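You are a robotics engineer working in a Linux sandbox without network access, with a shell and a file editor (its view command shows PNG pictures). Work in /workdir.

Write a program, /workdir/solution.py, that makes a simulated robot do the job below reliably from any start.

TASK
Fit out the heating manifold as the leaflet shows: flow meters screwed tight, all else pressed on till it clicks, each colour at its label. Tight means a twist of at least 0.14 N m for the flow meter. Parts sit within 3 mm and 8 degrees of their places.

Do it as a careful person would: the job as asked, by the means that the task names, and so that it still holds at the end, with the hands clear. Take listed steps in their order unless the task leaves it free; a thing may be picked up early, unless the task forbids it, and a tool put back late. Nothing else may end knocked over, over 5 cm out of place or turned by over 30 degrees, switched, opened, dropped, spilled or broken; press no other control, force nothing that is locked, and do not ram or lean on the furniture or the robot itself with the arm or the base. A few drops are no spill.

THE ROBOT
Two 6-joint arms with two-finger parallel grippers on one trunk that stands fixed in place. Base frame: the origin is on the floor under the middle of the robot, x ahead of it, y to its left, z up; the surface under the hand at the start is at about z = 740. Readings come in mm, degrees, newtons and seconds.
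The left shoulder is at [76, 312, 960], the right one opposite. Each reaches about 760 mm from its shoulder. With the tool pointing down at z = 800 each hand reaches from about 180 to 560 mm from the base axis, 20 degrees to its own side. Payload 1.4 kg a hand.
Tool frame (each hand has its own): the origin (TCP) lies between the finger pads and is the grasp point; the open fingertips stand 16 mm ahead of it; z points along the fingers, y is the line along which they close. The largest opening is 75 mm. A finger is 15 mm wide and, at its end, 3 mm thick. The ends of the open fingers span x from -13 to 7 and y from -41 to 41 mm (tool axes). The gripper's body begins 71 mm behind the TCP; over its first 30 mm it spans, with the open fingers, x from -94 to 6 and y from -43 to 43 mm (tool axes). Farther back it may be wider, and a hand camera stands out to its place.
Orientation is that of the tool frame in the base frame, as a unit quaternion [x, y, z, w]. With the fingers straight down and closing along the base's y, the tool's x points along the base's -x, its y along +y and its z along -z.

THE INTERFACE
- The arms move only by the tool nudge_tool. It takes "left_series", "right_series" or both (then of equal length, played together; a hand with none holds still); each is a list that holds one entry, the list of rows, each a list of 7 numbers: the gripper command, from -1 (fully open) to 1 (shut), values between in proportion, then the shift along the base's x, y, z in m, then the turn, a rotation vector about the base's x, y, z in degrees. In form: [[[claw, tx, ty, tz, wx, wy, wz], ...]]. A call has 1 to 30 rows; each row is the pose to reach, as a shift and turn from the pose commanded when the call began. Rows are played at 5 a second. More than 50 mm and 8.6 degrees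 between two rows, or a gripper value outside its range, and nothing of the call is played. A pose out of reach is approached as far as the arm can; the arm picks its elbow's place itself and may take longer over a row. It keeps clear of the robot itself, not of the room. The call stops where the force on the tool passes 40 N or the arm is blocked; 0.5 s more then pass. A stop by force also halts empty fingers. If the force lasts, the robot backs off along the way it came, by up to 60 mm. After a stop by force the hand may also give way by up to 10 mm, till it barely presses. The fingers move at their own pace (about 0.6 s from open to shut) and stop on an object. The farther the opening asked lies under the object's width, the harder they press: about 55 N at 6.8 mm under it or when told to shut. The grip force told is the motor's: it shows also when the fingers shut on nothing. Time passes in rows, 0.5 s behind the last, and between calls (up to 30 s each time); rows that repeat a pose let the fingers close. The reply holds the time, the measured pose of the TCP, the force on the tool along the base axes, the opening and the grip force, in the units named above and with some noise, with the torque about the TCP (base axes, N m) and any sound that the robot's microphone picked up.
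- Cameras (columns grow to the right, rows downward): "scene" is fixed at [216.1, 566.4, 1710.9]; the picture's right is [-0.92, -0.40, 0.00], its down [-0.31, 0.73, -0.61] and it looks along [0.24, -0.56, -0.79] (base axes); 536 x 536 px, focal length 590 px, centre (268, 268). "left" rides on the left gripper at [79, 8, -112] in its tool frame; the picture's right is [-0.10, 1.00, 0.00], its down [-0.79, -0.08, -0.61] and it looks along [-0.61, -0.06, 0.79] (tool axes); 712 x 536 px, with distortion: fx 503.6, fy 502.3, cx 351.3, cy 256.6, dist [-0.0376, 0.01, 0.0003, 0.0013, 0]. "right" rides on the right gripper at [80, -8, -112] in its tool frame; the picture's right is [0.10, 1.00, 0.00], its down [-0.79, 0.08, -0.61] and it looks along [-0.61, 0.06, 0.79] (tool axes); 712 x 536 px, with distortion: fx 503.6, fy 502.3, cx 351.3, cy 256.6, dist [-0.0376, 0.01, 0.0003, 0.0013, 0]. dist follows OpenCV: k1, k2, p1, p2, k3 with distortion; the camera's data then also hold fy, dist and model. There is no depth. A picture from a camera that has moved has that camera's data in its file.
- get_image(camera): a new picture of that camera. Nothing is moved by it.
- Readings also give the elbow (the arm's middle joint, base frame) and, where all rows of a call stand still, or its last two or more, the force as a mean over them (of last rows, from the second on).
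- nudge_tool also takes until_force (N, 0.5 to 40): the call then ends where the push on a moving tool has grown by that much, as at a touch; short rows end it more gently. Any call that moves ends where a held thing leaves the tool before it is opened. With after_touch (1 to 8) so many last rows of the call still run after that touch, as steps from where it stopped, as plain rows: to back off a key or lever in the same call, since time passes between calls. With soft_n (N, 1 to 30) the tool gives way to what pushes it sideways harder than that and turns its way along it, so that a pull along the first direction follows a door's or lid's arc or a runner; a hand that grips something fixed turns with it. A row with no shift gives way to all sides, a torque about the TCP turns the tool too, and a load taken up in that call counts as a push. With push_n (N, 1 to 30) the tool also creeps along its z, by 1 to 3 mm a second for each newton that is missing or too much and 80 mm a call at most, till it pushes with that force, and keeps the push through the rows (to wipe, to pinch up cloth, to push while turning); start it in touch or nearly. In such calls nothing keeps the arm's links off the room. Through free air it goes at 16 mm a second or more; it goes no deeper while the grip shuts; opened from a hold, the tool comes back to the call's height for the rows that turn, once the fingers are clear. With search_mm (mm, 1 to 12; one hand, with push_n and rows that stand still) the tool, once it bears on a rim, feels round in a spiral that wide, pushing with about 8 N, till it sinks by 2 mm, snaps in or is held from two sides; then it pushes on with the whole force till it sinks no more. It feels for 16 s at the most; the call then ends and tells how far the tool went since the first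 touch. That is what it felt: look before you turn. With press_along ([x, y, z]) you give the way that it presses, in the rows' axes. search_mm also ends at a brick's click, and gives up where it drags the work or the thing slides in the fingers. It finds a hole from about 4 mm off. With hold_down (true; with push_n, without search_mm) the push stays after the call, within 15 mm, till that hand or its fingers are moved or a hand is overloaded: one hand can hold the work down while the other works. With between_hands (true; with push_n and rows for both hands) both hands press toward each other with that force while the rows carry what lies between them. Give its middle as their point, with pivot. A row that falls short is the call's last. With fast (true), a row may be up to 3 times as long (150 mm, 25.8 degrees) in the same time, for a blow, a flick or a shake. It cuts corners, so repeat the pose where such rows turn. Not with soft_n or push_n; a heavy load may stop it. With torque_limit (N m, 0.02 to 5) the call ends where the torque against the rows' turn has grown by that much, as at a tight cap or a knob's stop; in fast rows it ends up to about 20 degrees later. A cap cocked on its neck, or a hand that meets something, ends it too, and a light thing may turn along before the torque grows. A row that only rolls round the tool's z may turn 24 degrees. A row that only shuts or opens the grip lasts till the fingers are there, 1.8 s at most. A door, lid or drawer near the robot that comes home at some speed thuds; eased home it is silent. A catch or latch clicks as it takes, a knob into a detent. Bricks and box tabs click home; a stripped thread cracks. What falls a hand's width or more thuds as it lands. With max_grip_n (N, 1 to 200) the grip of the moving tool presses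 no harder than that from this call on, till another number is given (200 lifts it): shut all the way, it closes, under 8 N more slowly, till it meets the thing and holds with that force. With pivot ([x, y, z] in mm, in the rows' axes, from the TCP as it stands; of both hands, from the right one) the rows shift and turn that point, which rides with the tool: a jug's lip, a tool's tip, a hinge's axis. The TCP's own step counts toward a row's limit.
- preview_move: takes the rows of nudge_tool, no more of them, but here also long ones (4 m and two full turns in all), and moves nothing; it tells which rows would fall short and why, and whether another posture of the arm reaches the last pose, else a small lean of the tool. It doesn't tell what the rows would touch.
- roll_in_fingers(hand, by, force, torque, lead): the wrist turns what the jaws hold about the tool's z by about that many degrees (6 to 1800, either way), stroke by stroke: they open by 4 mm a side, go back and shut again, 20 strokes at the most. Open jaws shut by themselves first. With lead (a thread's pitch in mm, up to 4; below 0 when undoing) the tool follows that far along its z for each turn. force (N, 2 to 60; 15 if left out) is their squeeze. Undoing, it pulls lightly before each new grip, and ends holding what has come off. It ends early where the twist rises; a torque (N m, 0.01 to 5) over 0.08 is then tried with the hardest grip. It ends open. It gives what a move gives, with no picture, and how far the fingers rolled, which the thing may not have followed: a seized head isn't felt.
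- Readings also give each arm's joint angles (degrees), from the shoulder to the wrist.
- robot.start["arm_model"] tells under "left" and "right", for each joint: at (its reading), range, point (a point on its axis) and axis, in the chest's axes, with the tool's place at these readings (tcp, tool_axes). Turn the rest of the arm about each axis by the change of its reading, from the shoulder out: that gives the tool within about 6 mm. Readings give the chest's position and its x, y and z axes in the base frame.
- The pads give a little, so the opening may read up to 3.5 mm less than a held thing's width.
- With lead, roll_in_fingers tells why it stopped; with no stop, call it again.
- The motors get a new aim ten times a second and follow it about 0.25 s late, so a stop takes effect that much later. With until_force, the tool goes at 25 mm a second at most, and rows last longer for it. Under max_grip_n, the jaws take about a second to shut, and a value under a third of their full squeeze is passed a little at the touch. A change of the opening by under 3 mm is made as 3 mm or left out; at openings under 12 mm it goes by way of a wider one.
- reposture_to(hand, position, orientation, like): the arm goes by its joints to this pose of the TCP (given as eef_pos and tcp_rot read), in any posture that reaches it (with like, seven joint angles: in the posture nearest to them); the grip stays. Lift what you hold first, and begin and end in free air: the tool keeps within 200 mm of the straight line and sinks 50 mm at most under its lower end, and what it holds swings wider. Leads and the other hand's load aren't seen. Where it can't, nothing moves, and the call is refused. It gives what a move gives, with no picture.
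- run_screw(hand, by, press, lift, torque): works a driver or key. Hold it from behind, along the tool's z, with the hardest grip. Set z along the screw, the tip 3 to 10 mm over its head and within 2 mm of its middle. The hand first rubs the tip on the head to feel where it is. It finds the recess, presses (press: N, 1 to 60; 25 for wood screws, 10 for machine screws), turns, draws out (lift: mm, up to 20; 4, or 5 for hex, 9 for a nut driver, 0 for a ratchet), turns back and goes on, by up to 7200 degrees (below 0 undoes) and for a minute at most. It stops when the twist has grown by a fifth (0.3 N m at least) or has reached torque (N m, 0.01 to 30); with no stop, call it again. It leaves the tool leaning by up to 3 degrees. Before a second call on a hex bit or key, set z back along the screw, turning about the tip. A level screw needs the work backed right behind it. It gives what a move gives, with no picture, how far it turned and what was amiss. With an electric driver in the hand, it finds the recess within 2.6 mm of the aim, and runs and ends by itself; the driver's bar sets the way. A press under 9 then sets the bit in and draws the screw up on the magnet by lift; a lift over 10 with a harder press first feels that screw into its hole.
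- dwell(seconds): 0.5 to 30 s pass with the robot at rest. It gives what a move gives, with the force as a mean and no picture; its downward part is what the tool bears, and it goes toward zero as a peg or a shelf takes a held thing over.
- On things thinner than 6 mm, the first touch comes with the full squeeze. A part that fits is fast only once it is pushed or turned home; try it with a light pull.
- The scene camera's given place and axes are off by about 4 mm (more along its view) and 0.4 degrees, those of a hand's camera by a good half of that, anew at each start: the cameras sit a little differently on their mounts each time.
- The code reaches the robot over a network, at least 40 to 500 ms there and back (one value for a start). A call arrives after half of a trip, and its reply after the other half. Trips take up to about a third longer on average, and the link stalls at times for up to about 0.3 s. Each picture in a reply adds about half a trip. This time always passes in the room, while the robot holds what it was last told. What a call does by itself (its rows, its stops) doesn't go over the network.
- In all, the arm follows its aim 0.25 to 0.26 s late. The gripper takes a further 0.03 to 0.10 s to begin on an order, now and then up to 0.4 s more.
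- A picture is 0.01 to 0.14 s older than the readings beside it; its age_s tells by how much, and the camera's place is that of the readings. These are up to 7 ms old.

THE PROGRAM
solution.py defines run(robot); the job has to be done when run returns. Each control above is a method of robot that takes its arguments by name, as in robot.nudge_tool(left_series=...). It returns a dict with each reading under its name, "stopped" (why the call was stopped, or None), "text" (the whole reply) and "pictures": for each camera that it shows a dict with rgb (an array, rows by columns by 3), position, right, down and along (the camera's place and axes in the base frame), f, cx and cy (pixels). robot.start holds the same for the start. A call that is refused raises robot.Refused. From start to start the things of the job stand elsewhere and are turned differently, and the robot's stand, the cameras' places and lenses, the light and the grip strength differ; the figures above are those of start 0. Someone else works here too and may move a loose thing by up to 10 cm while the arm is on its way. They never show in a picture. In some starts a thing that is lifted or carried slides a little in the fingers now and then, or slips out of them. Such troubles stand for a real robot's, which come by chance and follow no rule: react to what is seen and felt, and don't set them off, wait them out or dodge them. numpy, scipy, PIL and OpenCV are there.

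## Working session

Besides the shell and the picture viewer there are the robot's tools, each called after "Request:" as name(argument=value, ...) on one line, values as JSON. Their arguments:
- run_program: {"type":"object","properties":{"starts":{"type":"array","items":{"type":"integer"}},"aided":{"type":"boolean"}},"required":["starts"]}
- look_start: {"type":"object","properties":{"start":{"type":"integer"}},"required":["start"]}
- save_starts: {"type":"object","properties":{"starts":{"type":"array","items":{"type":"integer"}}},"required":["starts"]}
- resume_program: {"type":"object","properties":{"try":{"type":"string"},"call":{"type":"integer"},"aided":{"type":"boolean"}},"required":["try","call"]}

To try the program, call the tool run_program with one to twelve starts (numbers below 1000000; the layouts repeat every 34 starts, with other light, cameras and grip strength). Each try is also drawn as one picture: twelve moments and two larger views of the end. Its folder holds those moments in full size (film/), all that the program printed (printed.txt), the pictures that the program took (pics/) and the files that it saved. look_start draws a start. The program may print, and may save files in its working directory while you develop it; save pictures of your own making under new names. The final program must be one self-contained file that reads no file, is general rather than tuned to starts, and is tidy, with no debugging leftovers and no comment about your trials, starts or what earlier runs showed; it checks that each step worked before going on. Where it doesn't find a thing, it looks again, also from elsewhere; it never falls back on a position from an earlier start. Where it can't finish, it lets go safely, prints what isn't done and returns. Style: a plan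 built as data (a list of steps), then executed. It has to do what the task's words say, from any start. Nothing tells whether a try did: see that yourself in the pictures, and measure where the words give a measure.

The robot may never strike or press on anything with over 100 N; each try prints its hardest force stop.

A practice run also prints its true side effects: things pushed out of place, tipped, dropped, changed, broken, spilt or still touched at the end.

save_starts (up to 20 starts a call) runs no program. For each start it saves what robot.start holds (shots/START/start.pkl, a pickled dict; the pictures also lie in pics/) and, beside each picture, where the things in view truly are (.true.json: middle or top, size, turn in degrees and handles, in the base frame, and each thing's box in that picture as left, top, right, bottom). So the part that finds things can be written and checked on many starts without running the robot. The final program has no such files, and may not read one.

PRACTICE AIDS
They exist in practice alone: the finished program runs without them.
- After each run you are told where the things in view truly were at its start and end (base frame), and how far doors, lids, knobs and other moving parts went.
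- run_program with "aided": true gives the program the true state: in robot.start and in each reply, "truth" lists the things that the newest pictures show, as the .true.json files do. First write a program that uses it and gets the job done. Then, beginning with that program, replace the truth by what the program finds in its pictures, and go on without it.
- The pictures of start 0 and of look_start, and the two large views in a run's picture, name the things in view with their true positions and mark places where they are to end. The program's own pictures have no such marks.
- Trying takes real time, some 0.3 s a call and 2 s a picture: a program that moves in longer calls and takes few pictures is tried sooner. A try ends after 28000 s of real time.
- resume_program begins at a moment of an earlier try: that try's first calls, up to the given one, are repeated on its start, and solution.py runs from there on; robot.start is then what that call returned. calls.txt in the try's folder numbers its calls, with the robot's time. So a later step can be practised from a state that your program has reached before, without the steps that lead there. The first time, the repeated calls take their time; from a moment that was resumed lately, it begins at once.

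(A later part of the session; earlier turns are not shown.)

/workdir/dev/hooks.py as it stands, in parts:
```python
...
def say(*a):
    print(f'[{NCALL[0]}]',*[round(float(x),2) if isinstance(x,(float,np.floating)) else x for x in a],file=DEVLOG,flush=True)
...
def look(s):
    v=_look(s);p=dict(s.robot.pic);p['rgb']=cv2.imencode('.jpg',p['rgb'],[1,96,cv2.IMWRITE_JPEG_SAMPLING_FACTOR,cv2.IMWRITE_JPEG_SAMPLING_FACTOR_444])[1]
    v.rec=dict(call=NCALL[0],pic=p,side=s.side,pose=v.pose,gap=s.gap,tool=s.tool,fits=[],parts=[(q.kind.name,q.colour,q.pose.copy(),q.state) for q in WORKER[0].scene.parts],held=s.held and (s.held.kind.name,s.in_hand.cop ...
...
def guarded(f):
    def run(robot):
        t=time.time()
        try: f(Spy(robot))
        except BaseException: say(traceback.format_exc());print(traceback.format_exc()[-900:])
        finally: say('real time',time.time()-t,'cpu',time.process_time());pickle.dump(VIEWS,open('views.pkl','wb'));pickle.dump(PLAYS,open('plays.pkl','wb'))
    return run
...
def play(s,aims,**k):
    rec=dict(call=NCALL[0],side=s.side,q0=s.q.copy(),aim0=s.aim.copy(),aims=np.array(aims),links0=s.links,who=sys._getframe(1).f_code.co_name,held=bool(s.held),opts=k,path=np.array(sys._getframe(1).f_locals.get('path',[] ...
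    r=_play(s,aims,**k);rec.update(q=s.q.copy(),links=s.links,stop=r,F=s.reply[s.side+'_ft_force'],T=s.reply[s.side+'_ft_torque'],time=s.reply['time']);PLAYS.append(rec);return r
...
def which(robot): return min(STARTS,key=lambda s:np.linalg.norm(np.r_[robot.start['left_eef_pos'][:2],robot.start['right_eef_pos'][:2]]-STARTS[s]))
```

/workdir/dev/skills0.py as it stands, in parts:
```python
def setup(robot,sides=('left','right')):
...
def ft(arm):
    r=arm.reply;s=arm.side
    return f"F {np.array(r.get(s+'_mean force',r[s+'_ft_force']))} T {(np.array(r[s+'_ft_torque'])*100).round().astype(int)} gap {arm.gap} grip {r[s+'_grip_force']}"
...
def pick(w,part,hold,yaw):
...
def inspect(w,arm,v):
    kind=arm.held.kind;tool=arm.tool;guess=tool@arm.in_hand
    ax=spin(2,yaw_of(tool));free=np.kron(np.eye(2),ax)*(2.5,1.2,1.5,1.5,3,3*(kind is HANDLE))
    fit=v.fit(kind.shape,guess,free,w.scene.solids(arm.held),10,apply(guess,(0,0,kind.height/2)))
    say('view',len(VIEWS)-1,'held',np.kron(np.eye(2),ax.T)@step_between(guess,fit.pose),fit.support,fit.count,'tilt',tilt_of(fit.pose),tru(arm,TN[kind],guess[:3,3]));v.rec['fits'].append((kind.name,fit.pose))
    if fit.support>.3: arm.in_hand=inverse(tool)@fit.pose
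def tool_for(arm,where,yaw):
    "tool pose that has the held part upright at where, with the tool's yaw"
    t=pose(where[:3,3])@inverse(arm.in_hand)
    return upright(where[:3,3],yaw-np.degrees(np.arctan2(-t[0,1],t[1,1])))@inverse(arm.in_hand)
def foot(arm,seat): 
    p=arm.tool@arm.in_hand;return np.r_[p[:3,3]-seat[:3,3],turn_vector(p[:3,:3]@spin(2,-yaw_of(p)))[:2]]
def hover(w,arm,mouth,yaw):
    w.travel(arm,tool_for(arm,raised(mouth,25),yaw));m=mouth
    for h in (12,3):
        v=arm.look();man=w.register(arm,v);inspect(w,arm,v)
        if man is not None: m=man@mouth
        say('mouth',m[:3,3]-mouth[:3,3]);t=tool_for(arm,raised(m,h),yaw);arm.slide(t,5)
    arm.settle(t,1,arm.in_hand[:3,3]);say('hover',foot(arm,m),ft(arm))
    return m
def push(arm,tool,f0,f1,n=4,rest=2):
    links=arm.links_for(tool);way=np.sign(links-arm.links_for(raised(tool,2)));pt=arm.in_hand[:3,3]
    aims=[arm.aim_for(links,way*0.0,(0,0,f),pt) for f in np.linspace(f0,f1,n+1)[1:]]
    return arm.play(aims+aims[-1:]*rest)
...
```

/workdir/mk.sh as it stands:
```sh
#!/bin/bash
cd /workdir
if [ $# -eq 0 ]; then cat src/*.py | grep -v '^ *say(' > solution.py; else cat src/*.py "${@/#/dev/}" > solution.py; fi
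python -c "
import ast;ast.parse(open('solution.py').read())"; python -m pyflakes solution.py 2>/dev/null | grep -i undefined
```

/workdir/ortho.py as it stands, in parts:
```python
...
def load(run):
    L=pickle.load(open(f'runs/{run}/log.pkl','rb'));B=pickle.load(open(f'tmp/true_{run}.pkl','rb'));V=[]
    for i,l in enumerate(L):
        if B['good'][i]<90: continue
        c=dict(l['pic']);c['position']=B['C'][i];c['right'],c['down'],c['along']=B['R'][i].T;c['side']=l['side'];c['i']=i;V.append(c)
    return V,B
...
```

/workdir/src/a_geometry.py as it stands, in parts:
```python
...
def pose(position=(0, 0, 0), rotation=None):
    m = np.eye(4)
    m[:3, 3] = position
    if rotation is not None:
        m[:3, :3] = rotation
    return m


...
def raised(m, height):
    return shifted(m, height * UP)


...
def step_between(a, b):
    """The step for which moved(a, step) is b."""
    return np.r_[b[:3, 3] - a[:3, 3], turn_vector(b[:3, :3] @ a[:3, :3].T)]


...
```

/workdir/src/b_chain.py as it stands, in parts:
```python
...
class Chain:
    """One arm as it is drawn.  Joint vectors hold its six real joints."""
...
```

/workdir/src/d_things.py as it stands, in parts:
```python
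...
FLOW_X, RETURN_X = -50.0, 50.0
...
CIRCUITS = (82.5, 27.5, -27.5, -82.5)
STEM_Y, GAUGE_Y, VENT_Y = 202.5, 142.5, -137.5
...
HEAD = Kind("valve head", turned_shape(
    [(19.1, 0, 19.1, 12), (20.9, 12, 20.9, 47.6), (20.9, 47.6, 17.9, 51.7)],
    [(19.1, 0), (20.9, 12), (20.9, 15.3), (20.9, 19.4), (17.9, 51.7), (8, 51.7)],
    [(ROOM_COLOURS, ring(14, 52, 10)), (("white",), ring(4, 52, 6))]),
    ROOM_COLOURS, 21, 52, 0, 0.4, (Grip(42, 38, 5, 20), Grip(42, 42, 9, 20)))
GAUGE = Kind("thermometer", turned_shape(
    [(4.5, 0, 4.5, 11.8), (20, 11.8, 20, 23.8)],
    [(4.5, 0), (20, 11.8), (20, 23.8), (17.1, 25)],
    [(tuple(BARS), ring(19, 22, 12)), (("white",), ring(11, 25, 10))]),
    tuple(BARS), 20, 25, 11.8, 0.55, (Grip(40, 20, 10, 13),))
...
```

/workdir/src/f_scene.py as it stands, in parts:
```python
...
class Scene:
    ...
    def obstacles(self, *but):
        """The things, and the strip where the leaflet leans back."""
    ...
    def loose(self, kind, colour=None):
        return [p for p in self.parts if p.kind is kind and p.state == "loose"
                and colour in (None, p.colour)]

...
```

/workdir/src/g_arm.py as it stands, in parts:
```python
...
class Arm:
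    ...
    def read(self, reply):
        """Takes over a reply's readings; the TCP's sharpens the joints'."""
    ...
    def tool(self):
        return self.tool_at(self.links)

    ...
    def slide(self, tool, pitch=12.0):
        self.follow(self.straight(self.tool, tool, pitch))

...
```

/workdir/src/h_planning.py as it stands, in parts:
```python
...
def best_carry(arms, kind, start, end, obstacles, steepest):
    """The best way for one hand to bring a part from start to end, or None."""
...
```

```bash
cd /workdir; grep -v "left manifold\|right manifold\| back \| shut " runs/013_start0/dev.txt | sed -n '18,$p' | cut -c1-200
```

```text
[51] view 23 pick flow meter [ 0.3 -0.4  0.4  0.0  0.0  0.0] 1.15
[53] view 24 pick flow meter [-0.1  0.3  0.3  0.0  0.0  0.0] 1.29
[55] at [ 0.2 -0.9  0.5  0.2 -0.4 -0.1] F [-0.3 -0.6  0.4] T [ 1 -4  3] gap 38.8 grip 0.2
[58] lifted F [ 0.1  0.3 -2.2] T [-3 -1 -1] gap 24.1 grip 54.7
[59] view 25 held [ 0.8 -0.1  0.1  0.3 -1.0  0.0] 0.51 66 tilt 1.09 {'centre': [422.0, 260.0, 816.0], 'yaw': -81.0, 'tilt': 0, 'foot_top_z': [786.0, 846.0]}
[61] view 26 held [-0.2 -0.5  0.2 -0.3 -0.4  0.0] 0.61 66 tilt 0.93 {'centre': [484.0, 5.0, 866.0], 'yaw': -65.0, 'tilt': 1, 'foot_top_z': [836.0, 897.0]}
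[61] mouth [-0.2 -0.6 -0.1]
[63] view 27 held [ 0.4  0.0 -0.2 -0.2  0.4  0.0] 0.65 66 tilt 0.74 {'centre': [484.0, 5.0, 850.0], 'yaw': -65.0, 'tilt': 1, 'foot_top_z': [820.0, 880.0]}
[63] mouth [0.4 0.3 0.1]
[69] hover [ 1.6 -1.6  3.1 -0.5 -0.3] F [ 0.3 -0.5  0.0] T [ 3  1 -2] gap 24.1 grip 54.7
[70] down [ 3.1 -1.5  1.1 -0.6 -0.5] F [-0.0 -1.2  8.9] T [7 2 0] gap 24.1 grip 55.3
[71] turn 100 -0.4 [ 5.7 -3.0  1.1 -0.5 -1.2] F [-2.9  1.7  1.1] T [-2 -4  5] gap 24.1 grip 54.9 None
[72] {'centre': [490.0, 2.0, 845.0], 'yaw': -165.0, 'tilt': 2, 'foot_top_z': [814.0, 876.0]}
[76] turn 200 0.6 [-4.6  2.5 -8.3  1.2  1.1] F [-4.0  2.1 -0.4] T [-1 -5  3] gap 0.3 grip 0.1 None
[77] {'centre': [354.0, 40.0, 752.0], 'yaw': -114.0, 'tilt': 99, 'foot_top_z': [734.0, 770.0]}
[81] turn 300 0.78 [-4.3  1.7 -7.9  0.8  1.0] F [-3.9  2.6 -0.6] T [-2 -4  3] gap 0.0 grip 1.1 None
[82] {'centre': [354.0, 40.0, 752.0], 'yaw': -114.0, 'tilt': 99, 'foot_top_z': [734.0, 770.0]}
[86] turn 400 0.62 [-4.6  2.7 -9.1  0.8  1.0] F [-3.9  1.6 -0.5] T [ 1 -3  2] gap 0.0 grip 0.1 None
[87] {'centre': [354.0, 40.0, 752.0], 'yaw': -114.0, 'tilt': 99, 'foot_top_z': [734.0, 770.0]}
[91] turn 500 0.76 [-5.6  2.2 -9.3  0.9  1.1] F [-3.8  2.2 -0.1] T [ 3 -3  1] gap 0.0 grip 10.2 None
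[92] {'centre': [354.0, 40.0, 752.0], 'yaw': -114.0, 'tilt': 99, 'foot_top_z': [734.0, 770.0]}
[96] turn 600 0.43 [-4.5  1.1 -9.5  0.9  0.9] F [-3.1  1.6 -0.3] T [-1 -1  1] gap 0.0 grip 0.0 None
[97] {'centre': [354.0, 40.0, 752.0], 'yaw': -114.0, 'tilt': 99, 'foot_top_z': [734.0, 770.0]}
[101] turn 700 0.77 [ -5.3   2.2 -10.3   0.9   1.1] F [-3.7  2.0 -0.3] T [ 0 -3  0] gap 0.0 grip 0.0 None
[102] {'centre': [354.0, 40.0, 752.0], 'yaw': -114.0, 'tilt': 99, 'foot_top_z': [734.0, 770.0]}
[106] turn 800 0.78 [ -6.6   2.1 -10.9   1.3   1.3] F [-3.4  1.9 -0.6] T [ 2 -7  3] gap 0.0 grip 0.1 None
[107] {'centre': [354.0, 40.0, 752.0], 'yaw': -114.0, 'tilt': 99, 'foot_top_z': [734.0, 770.0]}
[111] turn 825 -0.18 [ -7.4   2.5 -14.5   0.9   1.4] F [ 3.1 -2.5 -0.1] T [-2  2  2] gap 0.0 grip 8.4 None
[112] turn 850 0.61 [ -7.3   2.8 -12.2   1.1   1.7] F [-2.9  1.7 -0.3] T [-1  0  0] gap 0.0 grip 8.5 None
[113] turn 875 0.58 [ -6.8   2.1 -11.8   0.7   1.4] F [-2.9  2.0  0.1] T [ 5 -3  2] gap 0.0 grip 8.3 None
[114] turn 900 0.56 [ -5.8   1.3 -10.8   0.8   0.9] F [-3.3  2.1  0.0] T [ 1 -1  4] gap 0.0 grip 8.1 None
[115] {'centre': [354.0, 40.0, 752.0], 'yaw': -114.0, 'tilt': 99, 'foot_top_z': [734.0, 770.0]}
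[119] turn 925 0.18 [ -7.1   1.5 -14.8   0.9   1.4] F [ 2.6 -2.2  0.1] T [2 3 2] gap 0.0 grip 0.0 None
[120] turn 950 -0.09 [ -7.8   2.2 -15.7   1.2   1.4] F [-1.9  0.8 -0.1] T [ 0 -3 -1] gap 0.0 grip 0.1 None
[121] turn 975 0.36 [ -6.7   2.4 -11.7   1.2   1.3] F [-3.4  1.9 -0.2] T [-1  1 -1] gap 0.0 grip 0.0 None
[122] turn 1000 0.6 [ -6.3   1.4 -11.4   0.8   1.2] F [-4.0  2.1 -0.4] T [ 1 -2  3] gap 0.0 grip 0.0 None
[123] {'centre': [354.0, 40.0, 752.0], 'yaw': -114.0, 'tilt': 99, 'foot_top_z': [734.0, 770.0]}
[127] turn 1025 0.13 [ -7.9   1.2 -15.4   1.0   1.4] F [ 3.0 -2.3  0.1] T [ 2 -1  3] gap 0.3 grip 0.0 None
[128] turn 1050 0.14 [ -8.1   2.6 -15.4   1.2   1.4] F [-2.4  1.8 -0.2] T [ 2 -8  1] gap 0.3 grip 0.2 None
[129] turn 1075 0.56 [ -6.8   2.9 -12.6   1.0   1.4] F [-3.5  2.1 -0.3] T [-4  0  1] gap 0.3 grip 0.0 None
[130] turn 1100 0.67 [ -6.7   1.7 -11.3   0.9   1.2] F [-3.7  1.8 -0.2] T [ 3 -2  2] gap 0.3 grip 0.1 None
[131] {'centre': [354.0, 40.0, 752.0], 'yaw': -114.0, 'tilt': 99, 'foot_top_z': [734.0, 770.0]}
[135] turn 1125 -0.0 [ -7.7   1.8 -15.3   1.1   1.5] F [ 3.0 -2.4 -0.2] T [ 3 -1  4] gap 0.0 grip 42.6 None
[136] turn 1150 0.16 [ -7.5   2.1 -15.5   1.1   1.5] F [-1.5  1.3  0.0] T [ 1 -2 -1] gap 0.0 grip 42.9 None
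[137] turn 1175 0.52 [ -6.7   3.0 -13.3   1.2   1.3] F [-3.4  2.1 -0.1] T [ 2 -2  2] gap 0.0 grip 42.3 None
[138] turn 1200 0.53 [ -6.0   1.8 -12.8   1.1   1.3] F [-3.8  1.8  0.0] T [-2  1  6] gap 0.0 grip 42.9 None
[139] {'centre': [354.0, 40.0, 752.0], 'yaw': -114.0, 'tilt': 99, 'foot_top_z': [734.0, 770.0]}
[143] turn 1225 -0.27 [ -7.1   1.1 -15.5   1.1   1.4] F [ 2.6 -2.8  0.1] T [ 4 -2  1] gap 0.0 grip 0.0 None
[144] turn 1250 0.18 [ -7.2   1.3 -13.4   1.1   1.3] F [-2.9  1.6 -0.5] T [ 0 -4 -1] gap 0.0 grip 0.0 None
[145] {'centre': [354.0, 40.0, 752.0], 'yaw': -114.0, 'tilt': 99, 'foot_top_z': [734.0, 770.0]}
[149] turn 1275 0.18 [ -6.5   1.7 -15.4   1.0   1.4] F [ 3.0 -2.2  0.1] T [0 2 2] gap 0.0 grip 0.1 None
[150] turn 1300 0.11 [ -7.2   2.1 -15.2   0.9   1.3] F [-2.8  1.6 -0.2] T [-1 -5  4] gap 0.0 grip 0.1 None
[151] {'centre': [354.0, 40.0, 752.0], 'yaw': -114.0, 'tilt': 99, 'foot_top_z': [734.0, 770.0]}
[155] turn 1325 0.14 [ -7.1   1.6 -15.4   1.0   1.5] F [ 3.0 -2.4  0.0] T [ 2  4 -4] gap 0.0 grip 42.9 None
[156] turn 1350 0.26 [ -7.2   1.6 -15.2   1.0   1.3] F [-1.7  1.0 -0.4] T [ 2 -4 -1] gap 0.0 grip 42.4 None
[157] {'centre': [354.0, 40.0, 752.0], 'yaw': -114.0, 'tilt': 99, 'foot_top_z': [734.0, 770.0]}
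[161] turn 1375 -0.14 [ -7.4   1.3 -15.3   1.0   1.3] F [ 2.6 -2.5  0.3] T [3 1 1] gap 0.0 grip 10.5 None
[162] turn 1400 0.19 [ -7.3   1.9 -13.0   1.0   1.5] F [-2.3  1.1  0.0] T [ 0 -1  2] gap 0.0 grip 10.1 None
[163] {'centre': [354.0, 40.0, 752.0], 'yaw': -114.0, 'tilt': 99, 'foot_top_z': [734.0, 770.0]}
[167] turn 1425 -0.05 [ -6.6   1.0 -15.2   0.8   1.3] F [ 2.7 -2.8  0.2] T [ 2  5 -3] gap 0.0 grip 34.8 None
[168] turn 1450 0.03 [ -7.9   2.7 -15.6   1.3   1.4] F [-2.5  1.5 -0.0] T [-3 -2  0] gap 0.0 grip 34.8 None
[169] {'centre': [354.0, 40.0, 752.0], 'yaw': -114.0, 'tilt': 99, 'foot_top_z': [734.0, 770.0]}
[171] open [-8.1  0.8 -2.3  1.1  1.5] F [ 1.7 -1.1  0.2] T [-1  5 -1] gap 33.9 grip 0.0
[174] view 45 released [ 0.0  0.3  0.1 -0.2 -0.2  0.0] 0.25 {'centre': [354.0, 40.0, 752.0], 'yaw': -114.0, 'tilt': 99, 'foot_top_z': [734.0, 770.0]}
[174] mount lock collar Grip(width=34, height=13, pad=8, lowest=3, turns=()) 18 18.76 35.07 -4.5
[177] view 46 pick lock collar [-0.4 -0.2  0.8  0.0  0.0  0.0] 1.31
[179] view 47 pick lock collar [-0.2 -0.2  0.1  0.0  0.0  0.0] 1.5
[180] at [ 0.3  0.5 -0.0 -0.2 -0.1  0.2] F [-1.6 -0.8  0.7] T [-2  0  0] gap 47.9 grip 0.0
[183] lifted F [-0.4  0.2 -1.5] T [-3  1 -2] gap 32.2 grip 55.1
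[184] view 48 held [-1.9 -0.2  0.2 -0.0  0.0 -0.0] 0.76 67 tilt 0.4 {'centre': [398.0, -180.0, 789.0], 'yaw': -89.0, 'tilt': 0, 'foot_top_z': [779.0, 800.0]}
[186] view 49 held [ 0.3  0.0 -0.4 -0.0 -0.1 -0.0] 0.76 68 tilt 0.12 {'centre': [483.0, 5.0, 900.0], 'yaw': -73.0, 'tilt': 0, 'foot_top_z': [890.0, 911.0]}
[186] mouth [0.1 0.2 0.2]
[188] view 50 held [-0.1  0.3  0.3 -0.0  0.1 -0.0] 0.77 67 tilt 0.13 {'centre': [484.0, 6.0, 883.0], 'yaw': -73.0, 'tilt': 0, 'foot_top_z': [872.0, 893.0]}
[188] mouth [ 0.0 -0.1  0.1]
[194] hover [-0.0 -0.0  2.9  0.1  0.3] F [-0.8 -0.4 -0.3] T [ 1 -2  1] gap 32.2 grip 54.8
[195] view 51 held [ 0.1 -0.3 -0.2  0.2  0.1 -0.0] 0.72 67 tilt 0.14 {'centre': [484.0, 6.0, 877.0], 'yaw': -73.0, 'tilt': 0, 'foot_top_z': [867.0, 888.0]}
[196] down 17.33 [ -1.1   0.6 -19.8  -0.1   0.2] F [2.1 1.9 0.3] T [-2  5 -1] gap 32.2 grip 54.9
[197] down 34.67 [  0.4   1.1 -33.7   0.3  -0.1] F [1.2 1.1 0.2] T [-4  1 -1] gap 32.2 grip 55.0
[198] down 52.0 [  0.1  -0.1 -50.0   0.0  -0.3] F [-1.3 -1.1  2.6] T [-3  1 -1] gap 32.2 grip 55.3
[199] view 52 held [-0.0  0.2  0.1 -0.1 -0.3 -0.0] 0.71 53 tilt 0.07 {'centre': [485.0, 5.0, 825.0], 'yaw': -73.0, 'tilt': 0, 'foot_top_z': [814.0, 836.0]}
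[200] push 5 [  0.1  -0.2 -49.6  -0.0  -0.1] F [0.4 0.3 3.7] T [-3  3  0] gap 32.2 grip 54.7 None
[201] push 10 [  0.5  -0.8 -49.7  -0.1  -0.1] F [-0.5 -0.1  7.4] T [ 2 -2 -4] gap 32.2 grip 54.7 None
[202] push 15 [  0.5  -1.4 -49.9  -0.2  -0.1] F [-0.9 -0.3 13.0] T [ 1 -7 -2] gap 32.2 grip 54.6 None
[203]    >> heard: snap
[203] push 20 [ -0.1  -0.5 -50.8  -0.2  -0.1] F [ 0.3  0.1 18.5] T [ 3 13 -1] gap 32.2 grip 54.9 None
[204] push 25 [ -1.9  -1.6 -52.4  -0.4   0.3] F [ 0.6  0.3 23.9] T [-7 -1 -5] gap 32.2 grip 54.8 None
[205]    >> stops so far: 1 / stopped in row 4 (right hand): the arm was blocked; the commanded pose is now the measured one
[205] push 30 [ -0.8  -0.0 -52.1  -0.2   0.1] F [ 0.5 -0.1 26.9] T [ 0 16 -5] gap 32.2 grip 54.4 stopped in row 4 (right hand): the arm was blocked; the commanded pose is now the measured one
[206] view 53 held [-0.3 -0.2  0.4  0.0 -0.0 -0.0] 0.74 51 tilt 0.23 {'centre': [485.0, 5.0, 824.0], 'yaw': -73.0, 'tilt': 0, 'foot_top_z': [813.0, 834.0]}
[207]    >> stops so far: 1
[207] eased [ -0.3   0.5 -51.3  -0.0   0.3] F [3.2 1.1 5.3] T [15 32 -3] gap 32.2 grip 54.7
[208] view 54 held [ 0.4 -0.2 -0.3  0.2 -0.0  0.0] 0.74 53 tilt 0.29 {'centre': [485.0, 5.0, 824.0], 'yaw': -72.0, 'tilt': 0, 'foot_top_z': [813.0, 834.0]}
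[209]    >> stops so far: 1
[210]    >> stops so far: 1
[210] open [ 0.2 -0.9 -2.5 -0.1  0.3] F [0.5 0.4 0.8] T [ 3  0 -1] gap 43.0 grip 0.1
[211]    >> stops so far: 1
[212]    >> stops so far: 1
[213] view 55 released [-0.1  0.0 -2.3 -0.1  0.5  0.0] 0.76 {'centre': [485.0, 5.0, 824.0], 'yaw': -72.0, 'tilt': 0, 'foot_top_z': [813.0, 834.0]}
[214]    >> stops so far: 1
[214] real time 385.89 cpu 15.32
```

```bash
cd /workdir && for s in 1 2; do grep -v "left manifold\|right manifold\| back \|>> stops so far: [0-9]*$" runs/013_start$s/dev.txt | sed -n '/mount/,$p' | cut -c1-190 | sed 's/foot_top_z/z/; s/the commanded pose is now the measured one//'; done
```

```text
[27] mount orange valve head Grip(width=42, height=38, pad=5, lowest=20, turns=()) 26 -9.53 14.56 -6.73
[29] view 13 pick orange valve head [ 0.5  0.7 -0.8  0.0  0.0  0.0] 1.03
[31] view 14 pick orange valve head [ 0.4 -0.9 -0.7  0.0  0.0  0.0] 1.19
[33] at [ 0.0  0.5 -0.6  0.4  0.3  0.2] F [ 1.0 -0.6 -1.2] T [5 1 1] gap 56.0 grip 0.1
[35] shut [ 0.1  1.3 -0.7  0.6  0.3  0.3] F [ 1.0  0.1 -0.0] T [ 4 -1  0] gap 40.6 grip 54.0
[36] lifted F [-0.2  0.3 -2.0] T [-5 -1  0] gap 40.6 grip 54.1
[37] view 15 held [-0.6  0.1 -0.8  0.5 -0.2 -0.0] 0.68 190 tilt 0.9 {'centre': [494.0, -372.0, 803.0], 'yaw': -65.0, 'tilt': 1, 'z': [777.0, 829.0]}
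[39] view 16 held [ 0.2 -0.6  0.7  0.1 -0.1 -0.0] 0.66 189 tilt 0.56 {'centre': [584.0, -155.0, 902.0], 'yaw': -41.0, 'tilt': 1, 'z': [876.0, 928.0]}
[39] mouth [ 2.0 -0.7  0.6]
[41] view 17 held [ 0.1  0.1  0.2 -0.0  0.0  0.0] 0.65 189 tilt 0.32 {'centre': [584.0, -158.0, 897.0], 'yaw': -41.0, 'tilt': 1, 'z': [871.0, 924.0]}
[41] mouth [ 0.3 -0.2  0.0]
[47] hover [-1.5  0.2  3.9 -0.2  0.1] F [-0.7  0.3 -0.2] T [0 3 2] gap 40.6 grip 54.3
[48] view 18 held [-0.3  0.0 -0.2  0.0  0.1 -0.0] 0.63 188 tilt 0.24 {'centre': [584.0, -159.0, 881.0], 'yaw': -42.0, 'tilt': 0, 'z': [855.0, 907.0]}
[49] down 5.33 [-0.5 -0.8 -3.5 -0.3 -0.2] F [1.8 0.6 1.5] T [-6  4 -7] gap 40.6 grip 53.5
[50] down 10.67 [-0.8 -0.6 -6.5 -0.3 -0.2] F [ 0.1 -0.1  6.1] T [-9 12  1] gap 40.6 grip 53.9
[51] down 16.0 [-0.9 -0.7 -6.6 -0.2 -0.2] F [-0.5 -0.3  7.2] T [-7 13  0] gap 40.6 grip 53.6
[52] view 19 held [-0.0  0.2  0.0 -0.0 -0.0 -0.0] 0.6 188 tilt 0.27 {'centre': [585.0, -160.0, 870.0], 'yaw': -41.0, 'tilt': 1, 'z': [844.0, 896.0]}
[53] push 5 [-0.2 -0.3 -6.4 -0.3 -0.2] F [-2.4 -0.4  4.4] T [ 1 -5  0] gap 40.6 grip 53.3 None
[54] push 10 [-0.5  0.7 -6.7 -0.4 -0.0] F [-3.0 -0.9  7.2] T [ 4 -7  2] gap 40.6 grip 53.6 None
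[55] push 15 [-1.6 -0.6 -7.0 -0.4  0.1] F [-1.0 -0.4 12.6] T [ 2 -9 -2] gap 40.6 grip 53.1 None
[56] push 20 [-2.5 -0.4 -7.9 -0.5  0.3] F [-0.9 -0.2 18.1] T [ 7 -9  3] gap 40.6 grip 53.1 None
[57]    >> heard: snap
[57] push 25 [ -4.6  -1.3 -13.4  -0.6   0.8] F [-0.8 -1.2 23.2] T [ 23 -10   1] gap 40.6 grip 53.6 None
[58]    >> stops so far: 1 / stopped in row 4 (right hand): the arm was blocked; 
[58] push 30 [ -1.6   0.1 -14.8  -0.3   0.5] F [ 1.0 -1.1 27.5] T [ 3  1 -6] gap 40.6 grip 54.1 stopped in row 4 (right hand): the arm was blocked; 
[59] view 20 held [-0.1 -0.0  1.2 -0.0  0.1 -0.0] 0.61 186 tilt 0.49 {'centre': [585.0, -160.0, 864.0], 'yaw': -41.0, 'tilt': 0, 'z': [838.0, 890.0]}
[60] eased [ -1.4   0.2 -12.8  -0.2   0.3] F [2.8 0.9 4.2] T [ 2 12 -4] gap 40.6 grip 53.8
[61] view 21 held [ 0.2 -0.2 -0.8 -0.0 -0.1 -0.0] 0.62 188 tilt 0.42 {'centre': [585.0, -160.0, 864.0], 'yaw': -41.0, 'tilt': 0, 'z': [838.0, 890.0]}
[63] open [-3.5 -0.9 -3.6 -0.3  0.9] F [1.6 0.2 0.7] T [ 4  1 -1] gap 50.6 grip 0.1
[66] view 22 released [-0.5  0.0 -0.4 -0.2  0.3  0.0] 0.61 {'centre': [585.0, -160.0, 864.0], 'yaw': -41.0, 'tilt': 0, 'z': [838.0, 890.0]}
[66] mount green valve head Grip(width=42, height=38, pad=5, lowest=20, turns=()) 42 -9.43 29.43 -10.5
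[68] view 23 pick green valve head None None
[70] view 24 pick green valve head None None
[74] at [-0.5  1.1 -0.0 -0.0 -0.1  0.0] F [-0.3 -0.3  0.7] T [ 3 -1 -3] gap 55.7 grip 0.0
[76] shut [-0.6  0.7  0.2 -0.0 -0.2 -0.1] F [-0.9  0.0  0.5] T [ 0 -1 -4] gap 41.0 grip 54.0
[77] lifted F [-0.4 -0.0 -2.1] T [-2  0  1] gap 41.0 grip 54.1
[78] view 25 held [-0.2 -0.0 -3.1  0.0 -0.4 -0.0] 0.55 200 tilt 2.92 {'centre': [565.0, -385.0, 792.0], 'yaw': -78.0, 'tilt': 2, 'z': [765.0, 820.0]}
[80] view 26 held [-0.1 -0.3 -0.4  0.0 -0.0 -0.0] 0.62 199 tilt 0.43 {'centre': [576.0, 9.0, 912.0], 'yaw': -39.0, 'tilt': 0, 'z': [885.0, 938.0]}
[80] mouth [0.0 0.0 0.0]
[82] view 27 held [ 0.2 -0.2 -1.8 -0.0 -0.2  0.0] 0.65 201 tilt 1.27 {'centre': [578.0, 8.0, 882.0], 'yaw': -39.0, 'tilt': 1, 'z': [856.0, 908.0]}
[82] mouth [-0.3 -0.0 -0.3]
[88] hover [ 0.7 -0.1  2.9 -0.8 -0.7] F [ 1.4  1.0 -1.5] T [-3  4  3] gap 41.0 grip 53.5
[89] view 28 held [-0.3  0.5  1.4  0.1  0.1 -0.0] 0.6 201 tilt 1.13 {'centre': [587.0, 4.0, 881.0], 'yaw': -41.0, 'tilt': 1, 'z': [855.0, 908.0]}
[90] down 5.33 [-0.5  0.2 -2.8 -0.8 -0.5] F [-0.3 -0.4  1.3] T [-4  2 -5] gap 41.0 grip 54.0
[91] down 10.67 [-0.5  0.0 -3.8 -0.6 -0.5] F [-0.8 -0.8  5.7] T [-16  11   1] gap 41.0 grip 53.7
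[92] down 16.0 [-1.1  1.0 -4.7 -0.6 -0.5] F [-2.5 -1.6  6.8] T [-13  14   2] gap 41.0 grip 54.1
[93] view 29 held [-0.2 -0.1  0.3 -0.1  0.1  0.0] 0.63 200 tilt 0.72 {'centre': [585.0, 5.0, 872.0], 'yaw': -40.0, 'tilt': 1, 'z': [846.0, 899.0]}
[94] push 5 [-0.6  2.0 -4.2 -0.6 -0.7] F [-2.2 -2.1  5.2] T [-4 -5 -4] gap 41.0 grip 54.1 None
[95] push 10 [-1.3  1.9 -4.1 -0.7 -0.6] F [-1.9 -1.9  7.9] T [ 2 -9  1] gap 41.0 grip 53.9 None
[96]    >> stops so far: 2 / stopped in row 4 (right hand): the arm was blocked; 
[96] push 15 [-0.1  0.6 -7.7 -0.8  0.1] F [-2.6 -2.3 14.2] T [-2 -1 -8] gap 41.0 grip 54.0 stopped in row 4 (right hand): the arm was blocked; 
[97] view 30 held [-0.2 -0.0  0.3  0.1  0.0  0.0] 0.62 199 tilt 0.83 {'centre': [585.0, 6.0, 869.0], 'yaw': -40.0, 'tilt': 1, 'z': [843.0, 896.0]}
[98] eased [ 0.2  0.8 -7.0 -0.4 -0.5] F [2.3 0.9 2.5] T [-5  2  1] gap 41.0 grip 53.6
[99] view 31 held [ 0.3 -0.3 -0.2 -0.0 -0.1  0.0] 0.62 199 tilt 0.6 {'centre': [585.0, 5.0, 869.0], 'yaw': -40.0, 'tilt': 1, 'z': [843.0, 896.0]}
[101] open [ 0.1  1.7  6.2 -0.5 -0.6] F [ 1.3  0.7 -0.0] T [-3  1 -4] gap 50.9 grip 0.0
[104] view 32 released [-1.0 -0.4  5.0 -1.1  0.5  0.0] 0.64 {'centre': [585.0, 5.0, 869.0], 'yaw': -40.0, 'tilt': 1, 'z': [843.0, 896.0]}
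[105] real time 191.42 cpu 9.56
[48] mount red thermometer Grip(width=40, height=20, pad=10, lowest=13, turns=()) 10 2.66 -27.74 -2.5
[51] view 23 pick red thermometer [ 0.0  0.4 -0.1  0.0  0.0  0.0] 1.17
[53] view 24 pick red thermometer [0.6 0.4 0.1 0.0 0.0 0.0] 1.34
[56] at [-0.2 -0.6 -0.1  0.0 -0.1 -0.2] F [0.0 1.0 0.6] T [3 1 2] gap 54.0 grip 0.1
[58] shut [-0.3  0.1 -0.3  0.1 -0.1 -0.1] F [ 0.0  0.3 -0.0] T [-4 -2  4] gap 38.4 grip 55.7
[59] lifted F [-0.3  0.1 -1.4] T [-2 -2  1] gap 38.4 grip 56.0
[60] view 25 held [ 0.2 -0.6 -0.5 -0.2 -0.0  0.0] 0.88 97 tilt 0.3 {'centre': [369.0, 312.0, 799.0], 'yaw': -83.0, 'tilt': 0, 'z': [786.0, 811.0]}
[62] view 26 held [ 0.8 -0.2 -1.0 -0.1 -0.0  0.0] 0.87 96 tilt 0.65 {'centre': [485.0, 65.0, 855.0], 'yaw': -114.0, 'tilt': 1, 'z': [842.0, 867.0]}
[62] mouth [ 0.8 -0.3  0.1]
[64] view 27 held [-0.0 -0.1 -0.4 -0.0  0.0  0.0] 0.86 99 tilt 0.25 {'centre': [485.0, 65.0, 839.0], 'yaw': -114.0, 'tilt': 0, 'z': [826.0, 851.0]}
[64] mouth [ 0.3  0.4 -0.1]
[66] hover [ 0.4  0.0  4.2 -0.3 -0.2] F [ 3.3 -2.6  0.0] T [ 2  1 -4] gap 38.4 grip 56.6
[67] view 28 held [ 0.1  0.2  0.1 -0.0  0.0 -0.0] 0.86 101 tilt 0.39 {'centre': [485.0, 65.0, 832.0], 'yaw': -114.0, 'tilt': 1, 'z': [820.0, 845.0]}
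[68] down 4.93 [-0.5  0.2 -1.6 -0.1 -0.1] F [-0.2 -0.3  1.9] T [1 3 1] gap 38.4 grip 56.0
[69] down 9.87 [-0.9  0.2 -2.4 -0.0 -0.1] F [ 0.7 -0.6  4.2] T [ 5  5 -1] gap 38.4 grip 56.0
[70] down 14.8 [-1.0  0.2 -3.9 -0.0 -0.1] F [ 0.3 -0.5  7.0] T [ 4  6 -1] gap 38.4 grip 56.1
[71] view 29 held [-0.8 -0.3  0.1  0.0  1.4  0.0] 0.85 100 tilt 1.45 {'centre': [485.0, 65.0, 824.0], 'yaw': -114.0, 'tilt': 2, 'z': [811.0, 837.0]}
[72] push 5 [ 1.0 -0.5 -3.7 -0.4 -0.7] F [-3.9  2.0  2.7] T [-1 -6  1] gap 38.4 grip 56.0 None
[73] push 10 [ 0.4  0.0 -5.0 -0.2 -0.4] F [-1.7  0.8  7.4] T [ 2 -4  1] gap 38.4 grip 55.8 None
[74] push 15 [ 0.4  0.1 -5.9 -0.1 -0.2] F [-2.5  1.4 13.2] T [-1 -6  1] gap 38.4 grip 56.0 None
[75]    >> heard: snap
[75] push 20 [  0.2   0.3 -10.7   0.1   0.0] F [-1.8  1.1 18.2] T [  5 -11  -2] gap 38.4 grip 56.0 None
[76] push 25 [ -1.8   0.7 -11.1   0.2   0.2] F [-0.4  0.0 24.5] T [  3 -10   0] gap 38.4 grip 55.7 None
[77] push 30 [ -4.0   1.6 -16.3   0.7   0.8] F [-1.3  0.9 29.3] T [ -4 -14   0] gap 38.4 grip 55.5 None
[78] push 35 [ 0.9 -1.7 -6.5 -0.8 -1.5] F [ 3.3 -2.5 10.0] T [12 -2 -2] gap 38.4 grip 55.5 None
[79] view 30 held [ 0.6  0.3 -0.2  0.1 -1.2  0.0] 0.85 101 tilt 0.48 {'centre': [485.0, 65.0, 817.0], 'yaw': -114.0, 'tilt': 0, 'z': [804.0, 829.0]}
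[80]    >> left hand out of reach, approached as far as the arm can: row 5 (row 5: the arm can't take that pose from this posture; short by 13.0 mm and 1.0 degrees) / heard: pop
[80] eased [ 38.6 -22.2  81.0  -5.7  -9.8] F [-0.1 -0.4  1.4] T [-2  0  2] gap 38.4 grip 56.2
[81] view 31 held [-1.8 -0.8  0.1  0.5  0.5 -0.0] 0.16 96 tilt 11.92 {'centre': [537.0, 36.0, 924.0], 'yaw': -114.0, 'tilt': 16, 'z': [906.0, 942.0]}
[82]    >> left hand out of reach, approached as far as the arm can: row 1 (row 1: the arm can't take that pose from this posture; short by 21.0 mm and 2.0 degrees)
[83]    >> heard: thud, thud
[83] open [ 45.3 -25.7 100.8  -6.5 -11.8] F [-0.8  0.2  0.0] T [-2  0  0] gap 49.3 grip 0.1
[83] Traceback (most recent call last):
  File "solution.py", line 1307, in run
    try: f(Spy(robot))
         ~^^^^^^^^^^^^
  File "solution.py", line 1425, in main
    mount(w,w.scene.loose(GAUGE,'red')[0],pose((FLOW_X,GAUGE_Y,FLOW_TOP-11.8)),11.8,[w.left])
    ~~~~~^^^^^^^^^^^^^^^^^^^^^^^^^^^^^^^^^^^^^^^^^^^^^^^^^^^^^^^^^^^^^^^^^^^^^^^^^^^^^^^^^^^^
  File "solution.py", line 1399, in mount
    release(w,arm,seat,c.hold.grip.width);part.state='fast'
    ~~~~~~~^^^^^^^^^^^^^^^^^^^^^^^^^^^^^^
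  File "solution.py", line 1379, in release
    arm.slide(backed(arm.tool,25),6);arm.slide(backed(arm.tool,35),10);v=arm.look();w.register(arm,v)
    ~~~~~~~~~^^^^^^^^^^^^^^^^^^^^^^^
  File "solution.py", line 1037, in slide
    self.follow(self.straight(self.tool, tool, pitch))
                ~~~~~~~~~~~~~^^^^^^^^^^^^^^^^^^^^^^^^
  File "solution.py", line 1033, in straight
    raise Trouble(f"the {self.side} arm cannot reach that far")
<run_path>.Trouble: the left arm cannot reach that far

[83] real time 162.63 cpu 11.92
```

```bash
cd /workdir && sed -n '76,82p' runs/013_start2/calls.txt | cut -c1-400; cat > dev/blk.py <<'E'
from common import *
for run,a,b in (('013_start0',200,206),('013_start1',52,58),('013_start1',93,96),('013_start2',72,80)):
    for r in pickle.load(open(f'/workdir/runs/{run}/plays.pkl','rb')):
        if a<=r['call']<b:
            c=Chain(r['side']);s=step_between(c.tool(r['q']),c.tool(r['aims'][-1]))
            print(run,r['call']+1,'off',s[:3].round(),round(np.linalg.norm(s[:3])),round(np.linalg.norm(s[3:]),1),'lag',r['aims'][-1]-r['q'],'q',r['q'].round(),r['F'],r['time'],bool(r['stop']))
E
python dev/blk.py
```

```text
76 161.9 s nudge_tool
77 163.7 s nudge_tool
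78 166.0 s nudge_tool
79 166.5 s get_image
80 168.8 s nudge_tool
81 169.2 s get_image
82 170.8 s nudge_tool
013_start0 201 off [-22.00 -15.00 -39.00] 47 7.5 lag [ 0.02  3.62  1.62  2.25 -0.13 -0.01] q [35.00 55.00 56.00 51.00 88.00  3.00] [0.0, -0.3, 7.8] 423.1 False
013_start0 202 off [-35.00 -23.00 -57.00] 71 11.3 lag [ 0.06  5.43  2.61  3.29 -0.11 -0.01] q [35.00 55.00 56.00 51.00 88.00  3.00] [-1.3, -1.5, 13.1] 424.6 False
013_start0 203 off [-48.00 -33.00 -74.00] 94 15.2 lag [ 0.01  7.19  3.57  4.46 -0.08 -0.02] q [35.00 56.00 56.00 51.00 88.00  2.00] [0.7, 0.1, 19.4] 426.1 False
013_start0 204 off [-61.00 -42.00 -89.00] 116 18.7 lag [ 0.02  9.07  4.38  5.29 -0.05 -0.03] q [35.00 56.00 56.00 52.00 88.00  3.00] [0.9, 0.3, 23.9] 427.6 False
013_start0 205 off [ -80.00  -56.00 -111.00] 148 24.0 lag [ 0.05 11.31  6.28  6.40  0.08 -0.13] q [35.00 55.00 56.00 51.00 88.00  3.00] [0.2, 0.3, 5.3] 429.2 True
013_start1 53 off [-13.00  -3.00 -23.00] 26 4.6 lag [-0.00  2.21  0.24  2.18 -0.17  0.21] q [15.00 55.00 47.00 55.00 91.00 -4.00] [-2.4, -0.4, 4.5] 94.8 False
013_start1 54 off [-30.00  -8.00 -46.00] 55 9.6 lag [-0.05  3.75  2.11  3.69 -0.17  0.31] q [15.00 55.00 46.00 56.00 91.00 -4.00] [-2.9, -1.3, 7.7] 96.5 False
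013_start1 55 off [-47.00 -12.00 -67.00] 83 14.5 lag [ 0.02  5.90  2.89  5.74 -0.18  0.31] q [15.00 55.00 47.00 56.00 91.00 -4.00] [-1.4, 0.0, 12.6] 98.1 False
013_start1 56 off [-66.00 -17.00 -85.00] 109 19.5 lag [-0.01  7.93  3.78  7.81 -0.26  0.30] q [15.00 55.00 47.00 56.00 91.00 -4.00] [-2.0, 0.0, 17.9] 99.7 False
013_start1 57 off [-84.00 -22.00 -98.00] 131 24.1 lag [ 0.04  9.73  4.32 10.08 -0.16  0.30] q [15.00 55.00 48.00 56.00 91.00 -4.00] [-0.8, -1.1, 23.5] 101.3 False
013_start1 58 off [-113.00  -30.00 -123.00] 170 31.1 lag [ 0.11 11.66  7.65 11.82 -0.07  0.20] q [15.00 55.00 47.00 55.00 91.00 -4.00] [2.0, 1.4, 4.9] 102.8 True
013_start1 94 off [-12.00  -6.00 -26.00] 29 4.8 lag [-0.23  1.94  0.30  2.44 -0.99  0.40] q [30.00 54.00 52.00 34.00 91.00 -4.00] [-2.6, -1.4, 4.8] 160.9 False
013_start1 95 off [-34.00 -19.00 -60.00] 72 11.9 lag [-0.22  4.12  1.65  6.13 -0.99  0.49] q [31.00 55.00 52.00 34.00 91.00 -4.00] [-1.4, -1.1, 9.0] 162.5 False
013_start1 96 off [-62.00 -34.00 -91.00] 116 19.4 lag [-0.09  5.33  4.85  9.24 -0.99  0.29] q [30.00 56.00 51.00 35.00 91.00 -4.00] [-0.4, -0.1, 3.1] 164.6 True
013_start2 73 off [-11.00   6.00 -33.00] 36 4.8 lag [-0.10  4.10  0.21  0.47  0.05  0.05] q [27.00 62.00 41.00 72.00 88.00  3.00] [-1.9, 1.0, 7.5] 156.4 False
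013_start2 74 off [-18.00  10.00 -50.00] 54 7.0 lag [-0.09  5.37  2.03 -0.45  0.07  0.04] q [27.00 63.00 40.00 72.00 88.00  3.00] [-3.4, 0.8, 14.1] 158.2 False
013_start2 75 off [-26.00  14.00 -63.00] 70 9.1 lag [-0.11  6.57  3.09 -0.57  0.00  0.03] q [27.00 63.00 40.00 72.00 88.00  3.00] [-2.0, 1.5, 18.5] 160.0 False
013_start2 76 off [-34.00  18.00 -83.00] 91 11.3 lag [-0.14  8.68  4.14 -1.57  0.00  0.03] q [27.00 63.00 41.00 72.00 88.00  3.00] [-1.3, 0.1, 25.2] 161.9 False
013_start2 77 off [-41.00  22.00 -94.00] 105 12.9 lag [-0.18  9.86  5.01 -1.94 -0.06  0.02] q [27.00 64.00 41.00 72.00 88.00  3.00] [-1.9, 1.2, 29.1] 163.7 False
013_start2 78 off [ -56.00   30.00 -122.00] 137 17.9 lag [-0.16 14.81  2.95  0.16  0.16  0.01] q [27.00 61.00 45.00 68.00 88.00  3.00] [3.5, -1.0, 9.9] 166.0 False
013_start2 80 off [-32.00  19.00 -81.00] 89 10.7 lag [ -0.12  -3.39  24.99 -10.90   0.44  -0.03] q [27.00 64.00 20.00 80.00 88.00  3.00] [-0.1, -0.4, 1.4] 168.8 False
```

```bash
cd /workdir && cat > dev/exp6.py <<'E'

def off(arm):
    s=step_between(arm.chain.tool(arm.q),arm.chain.tool(arm.aim));return f'off {np.linalg.norm(s[:3]):.0f} {np.linalg.norm(s[3:]):.1f} t {arm.reply["time"]}'
def main(robot):
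    k=which(robot)%4;w=setup(robot,('left',) if k==2 else ('right',))
    if k==2: arm=w.left;part=w.scene.loose(GAUGE,'red')[0];seat=pose((FLOW_X,GAUGE_Y,804));travel=11.5
    else: arm=w.right;part=min(w.scene.loose(HEAD),key=lambda p:abs(p.pose[0,3]));seat=pose((RETURN_X,CIRCUITS[0],838));travel=13
    c=best_carry([arm],part.kind,part.pose,seat,w.scene.obstacles(part),50);say('mount',part,c.hold.lean,c.pick_yaw,c.place_yaw,c.worth)
    pick(w,part,c.hold,c.pick_yaw);yaw=c.place_yaw
    m=hover(w,arm,raised(seat,travel),yaw)
    for d in (6,12): arm.slide(tool_for(arm,raised(m,-d),yaw),3);say('down',d,foot(arm,m),ft(arm))
    t=tool_for(arm,raised(m,foot(arm,m)[2]-1),yaw)
    if k in (1,2):
        f=3
        while f<38:
            st=push(arm,t,f,f+2,1,1);f+=2;say('push',f,foot(arm,m),ft(arm),off(arm),st)
            if st: break
            if arm.reply[arm.side+'_ft_force'][2]<f-12: say(arm.reply['text'],arm.reply.keys());break
    if k==0:
        st=push(arm,t,3,36,25,2);say('ramp',foot(arm,m),ft(arm),off(arm),st,arm.reply['text'])
    if k==3:
        for n in range(3):
            st=arm.play([arm.aim]*25,push_n=30,press_along=[0,0,-1]);say('push_n',foot(arm,m),ft(arm),off(arm),st,arm.reply['text'])
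    for n in range(2): arm.read(robot.dwell(seconds=2));say('dwell',foot(arm,m),ft(arm))
    inspect(w,arm,arm.look())
    try:
        arm.read(robot.reposture_to(hand=arm.side,position=arm.reply[arm.side+'_eef_pos'],orientation=arm.reply[arm.side+'_tcp_rot']));say('reposture',foot(arm,m),ft(arm),arm.reply['time'])
    except robot.Refused as e: say(e)
    inspect(w,arm,arm.look())
run=guarded(main)
E
./mk.sh hooks.py skills0.py exp6.py
```

```text
(no output)
```

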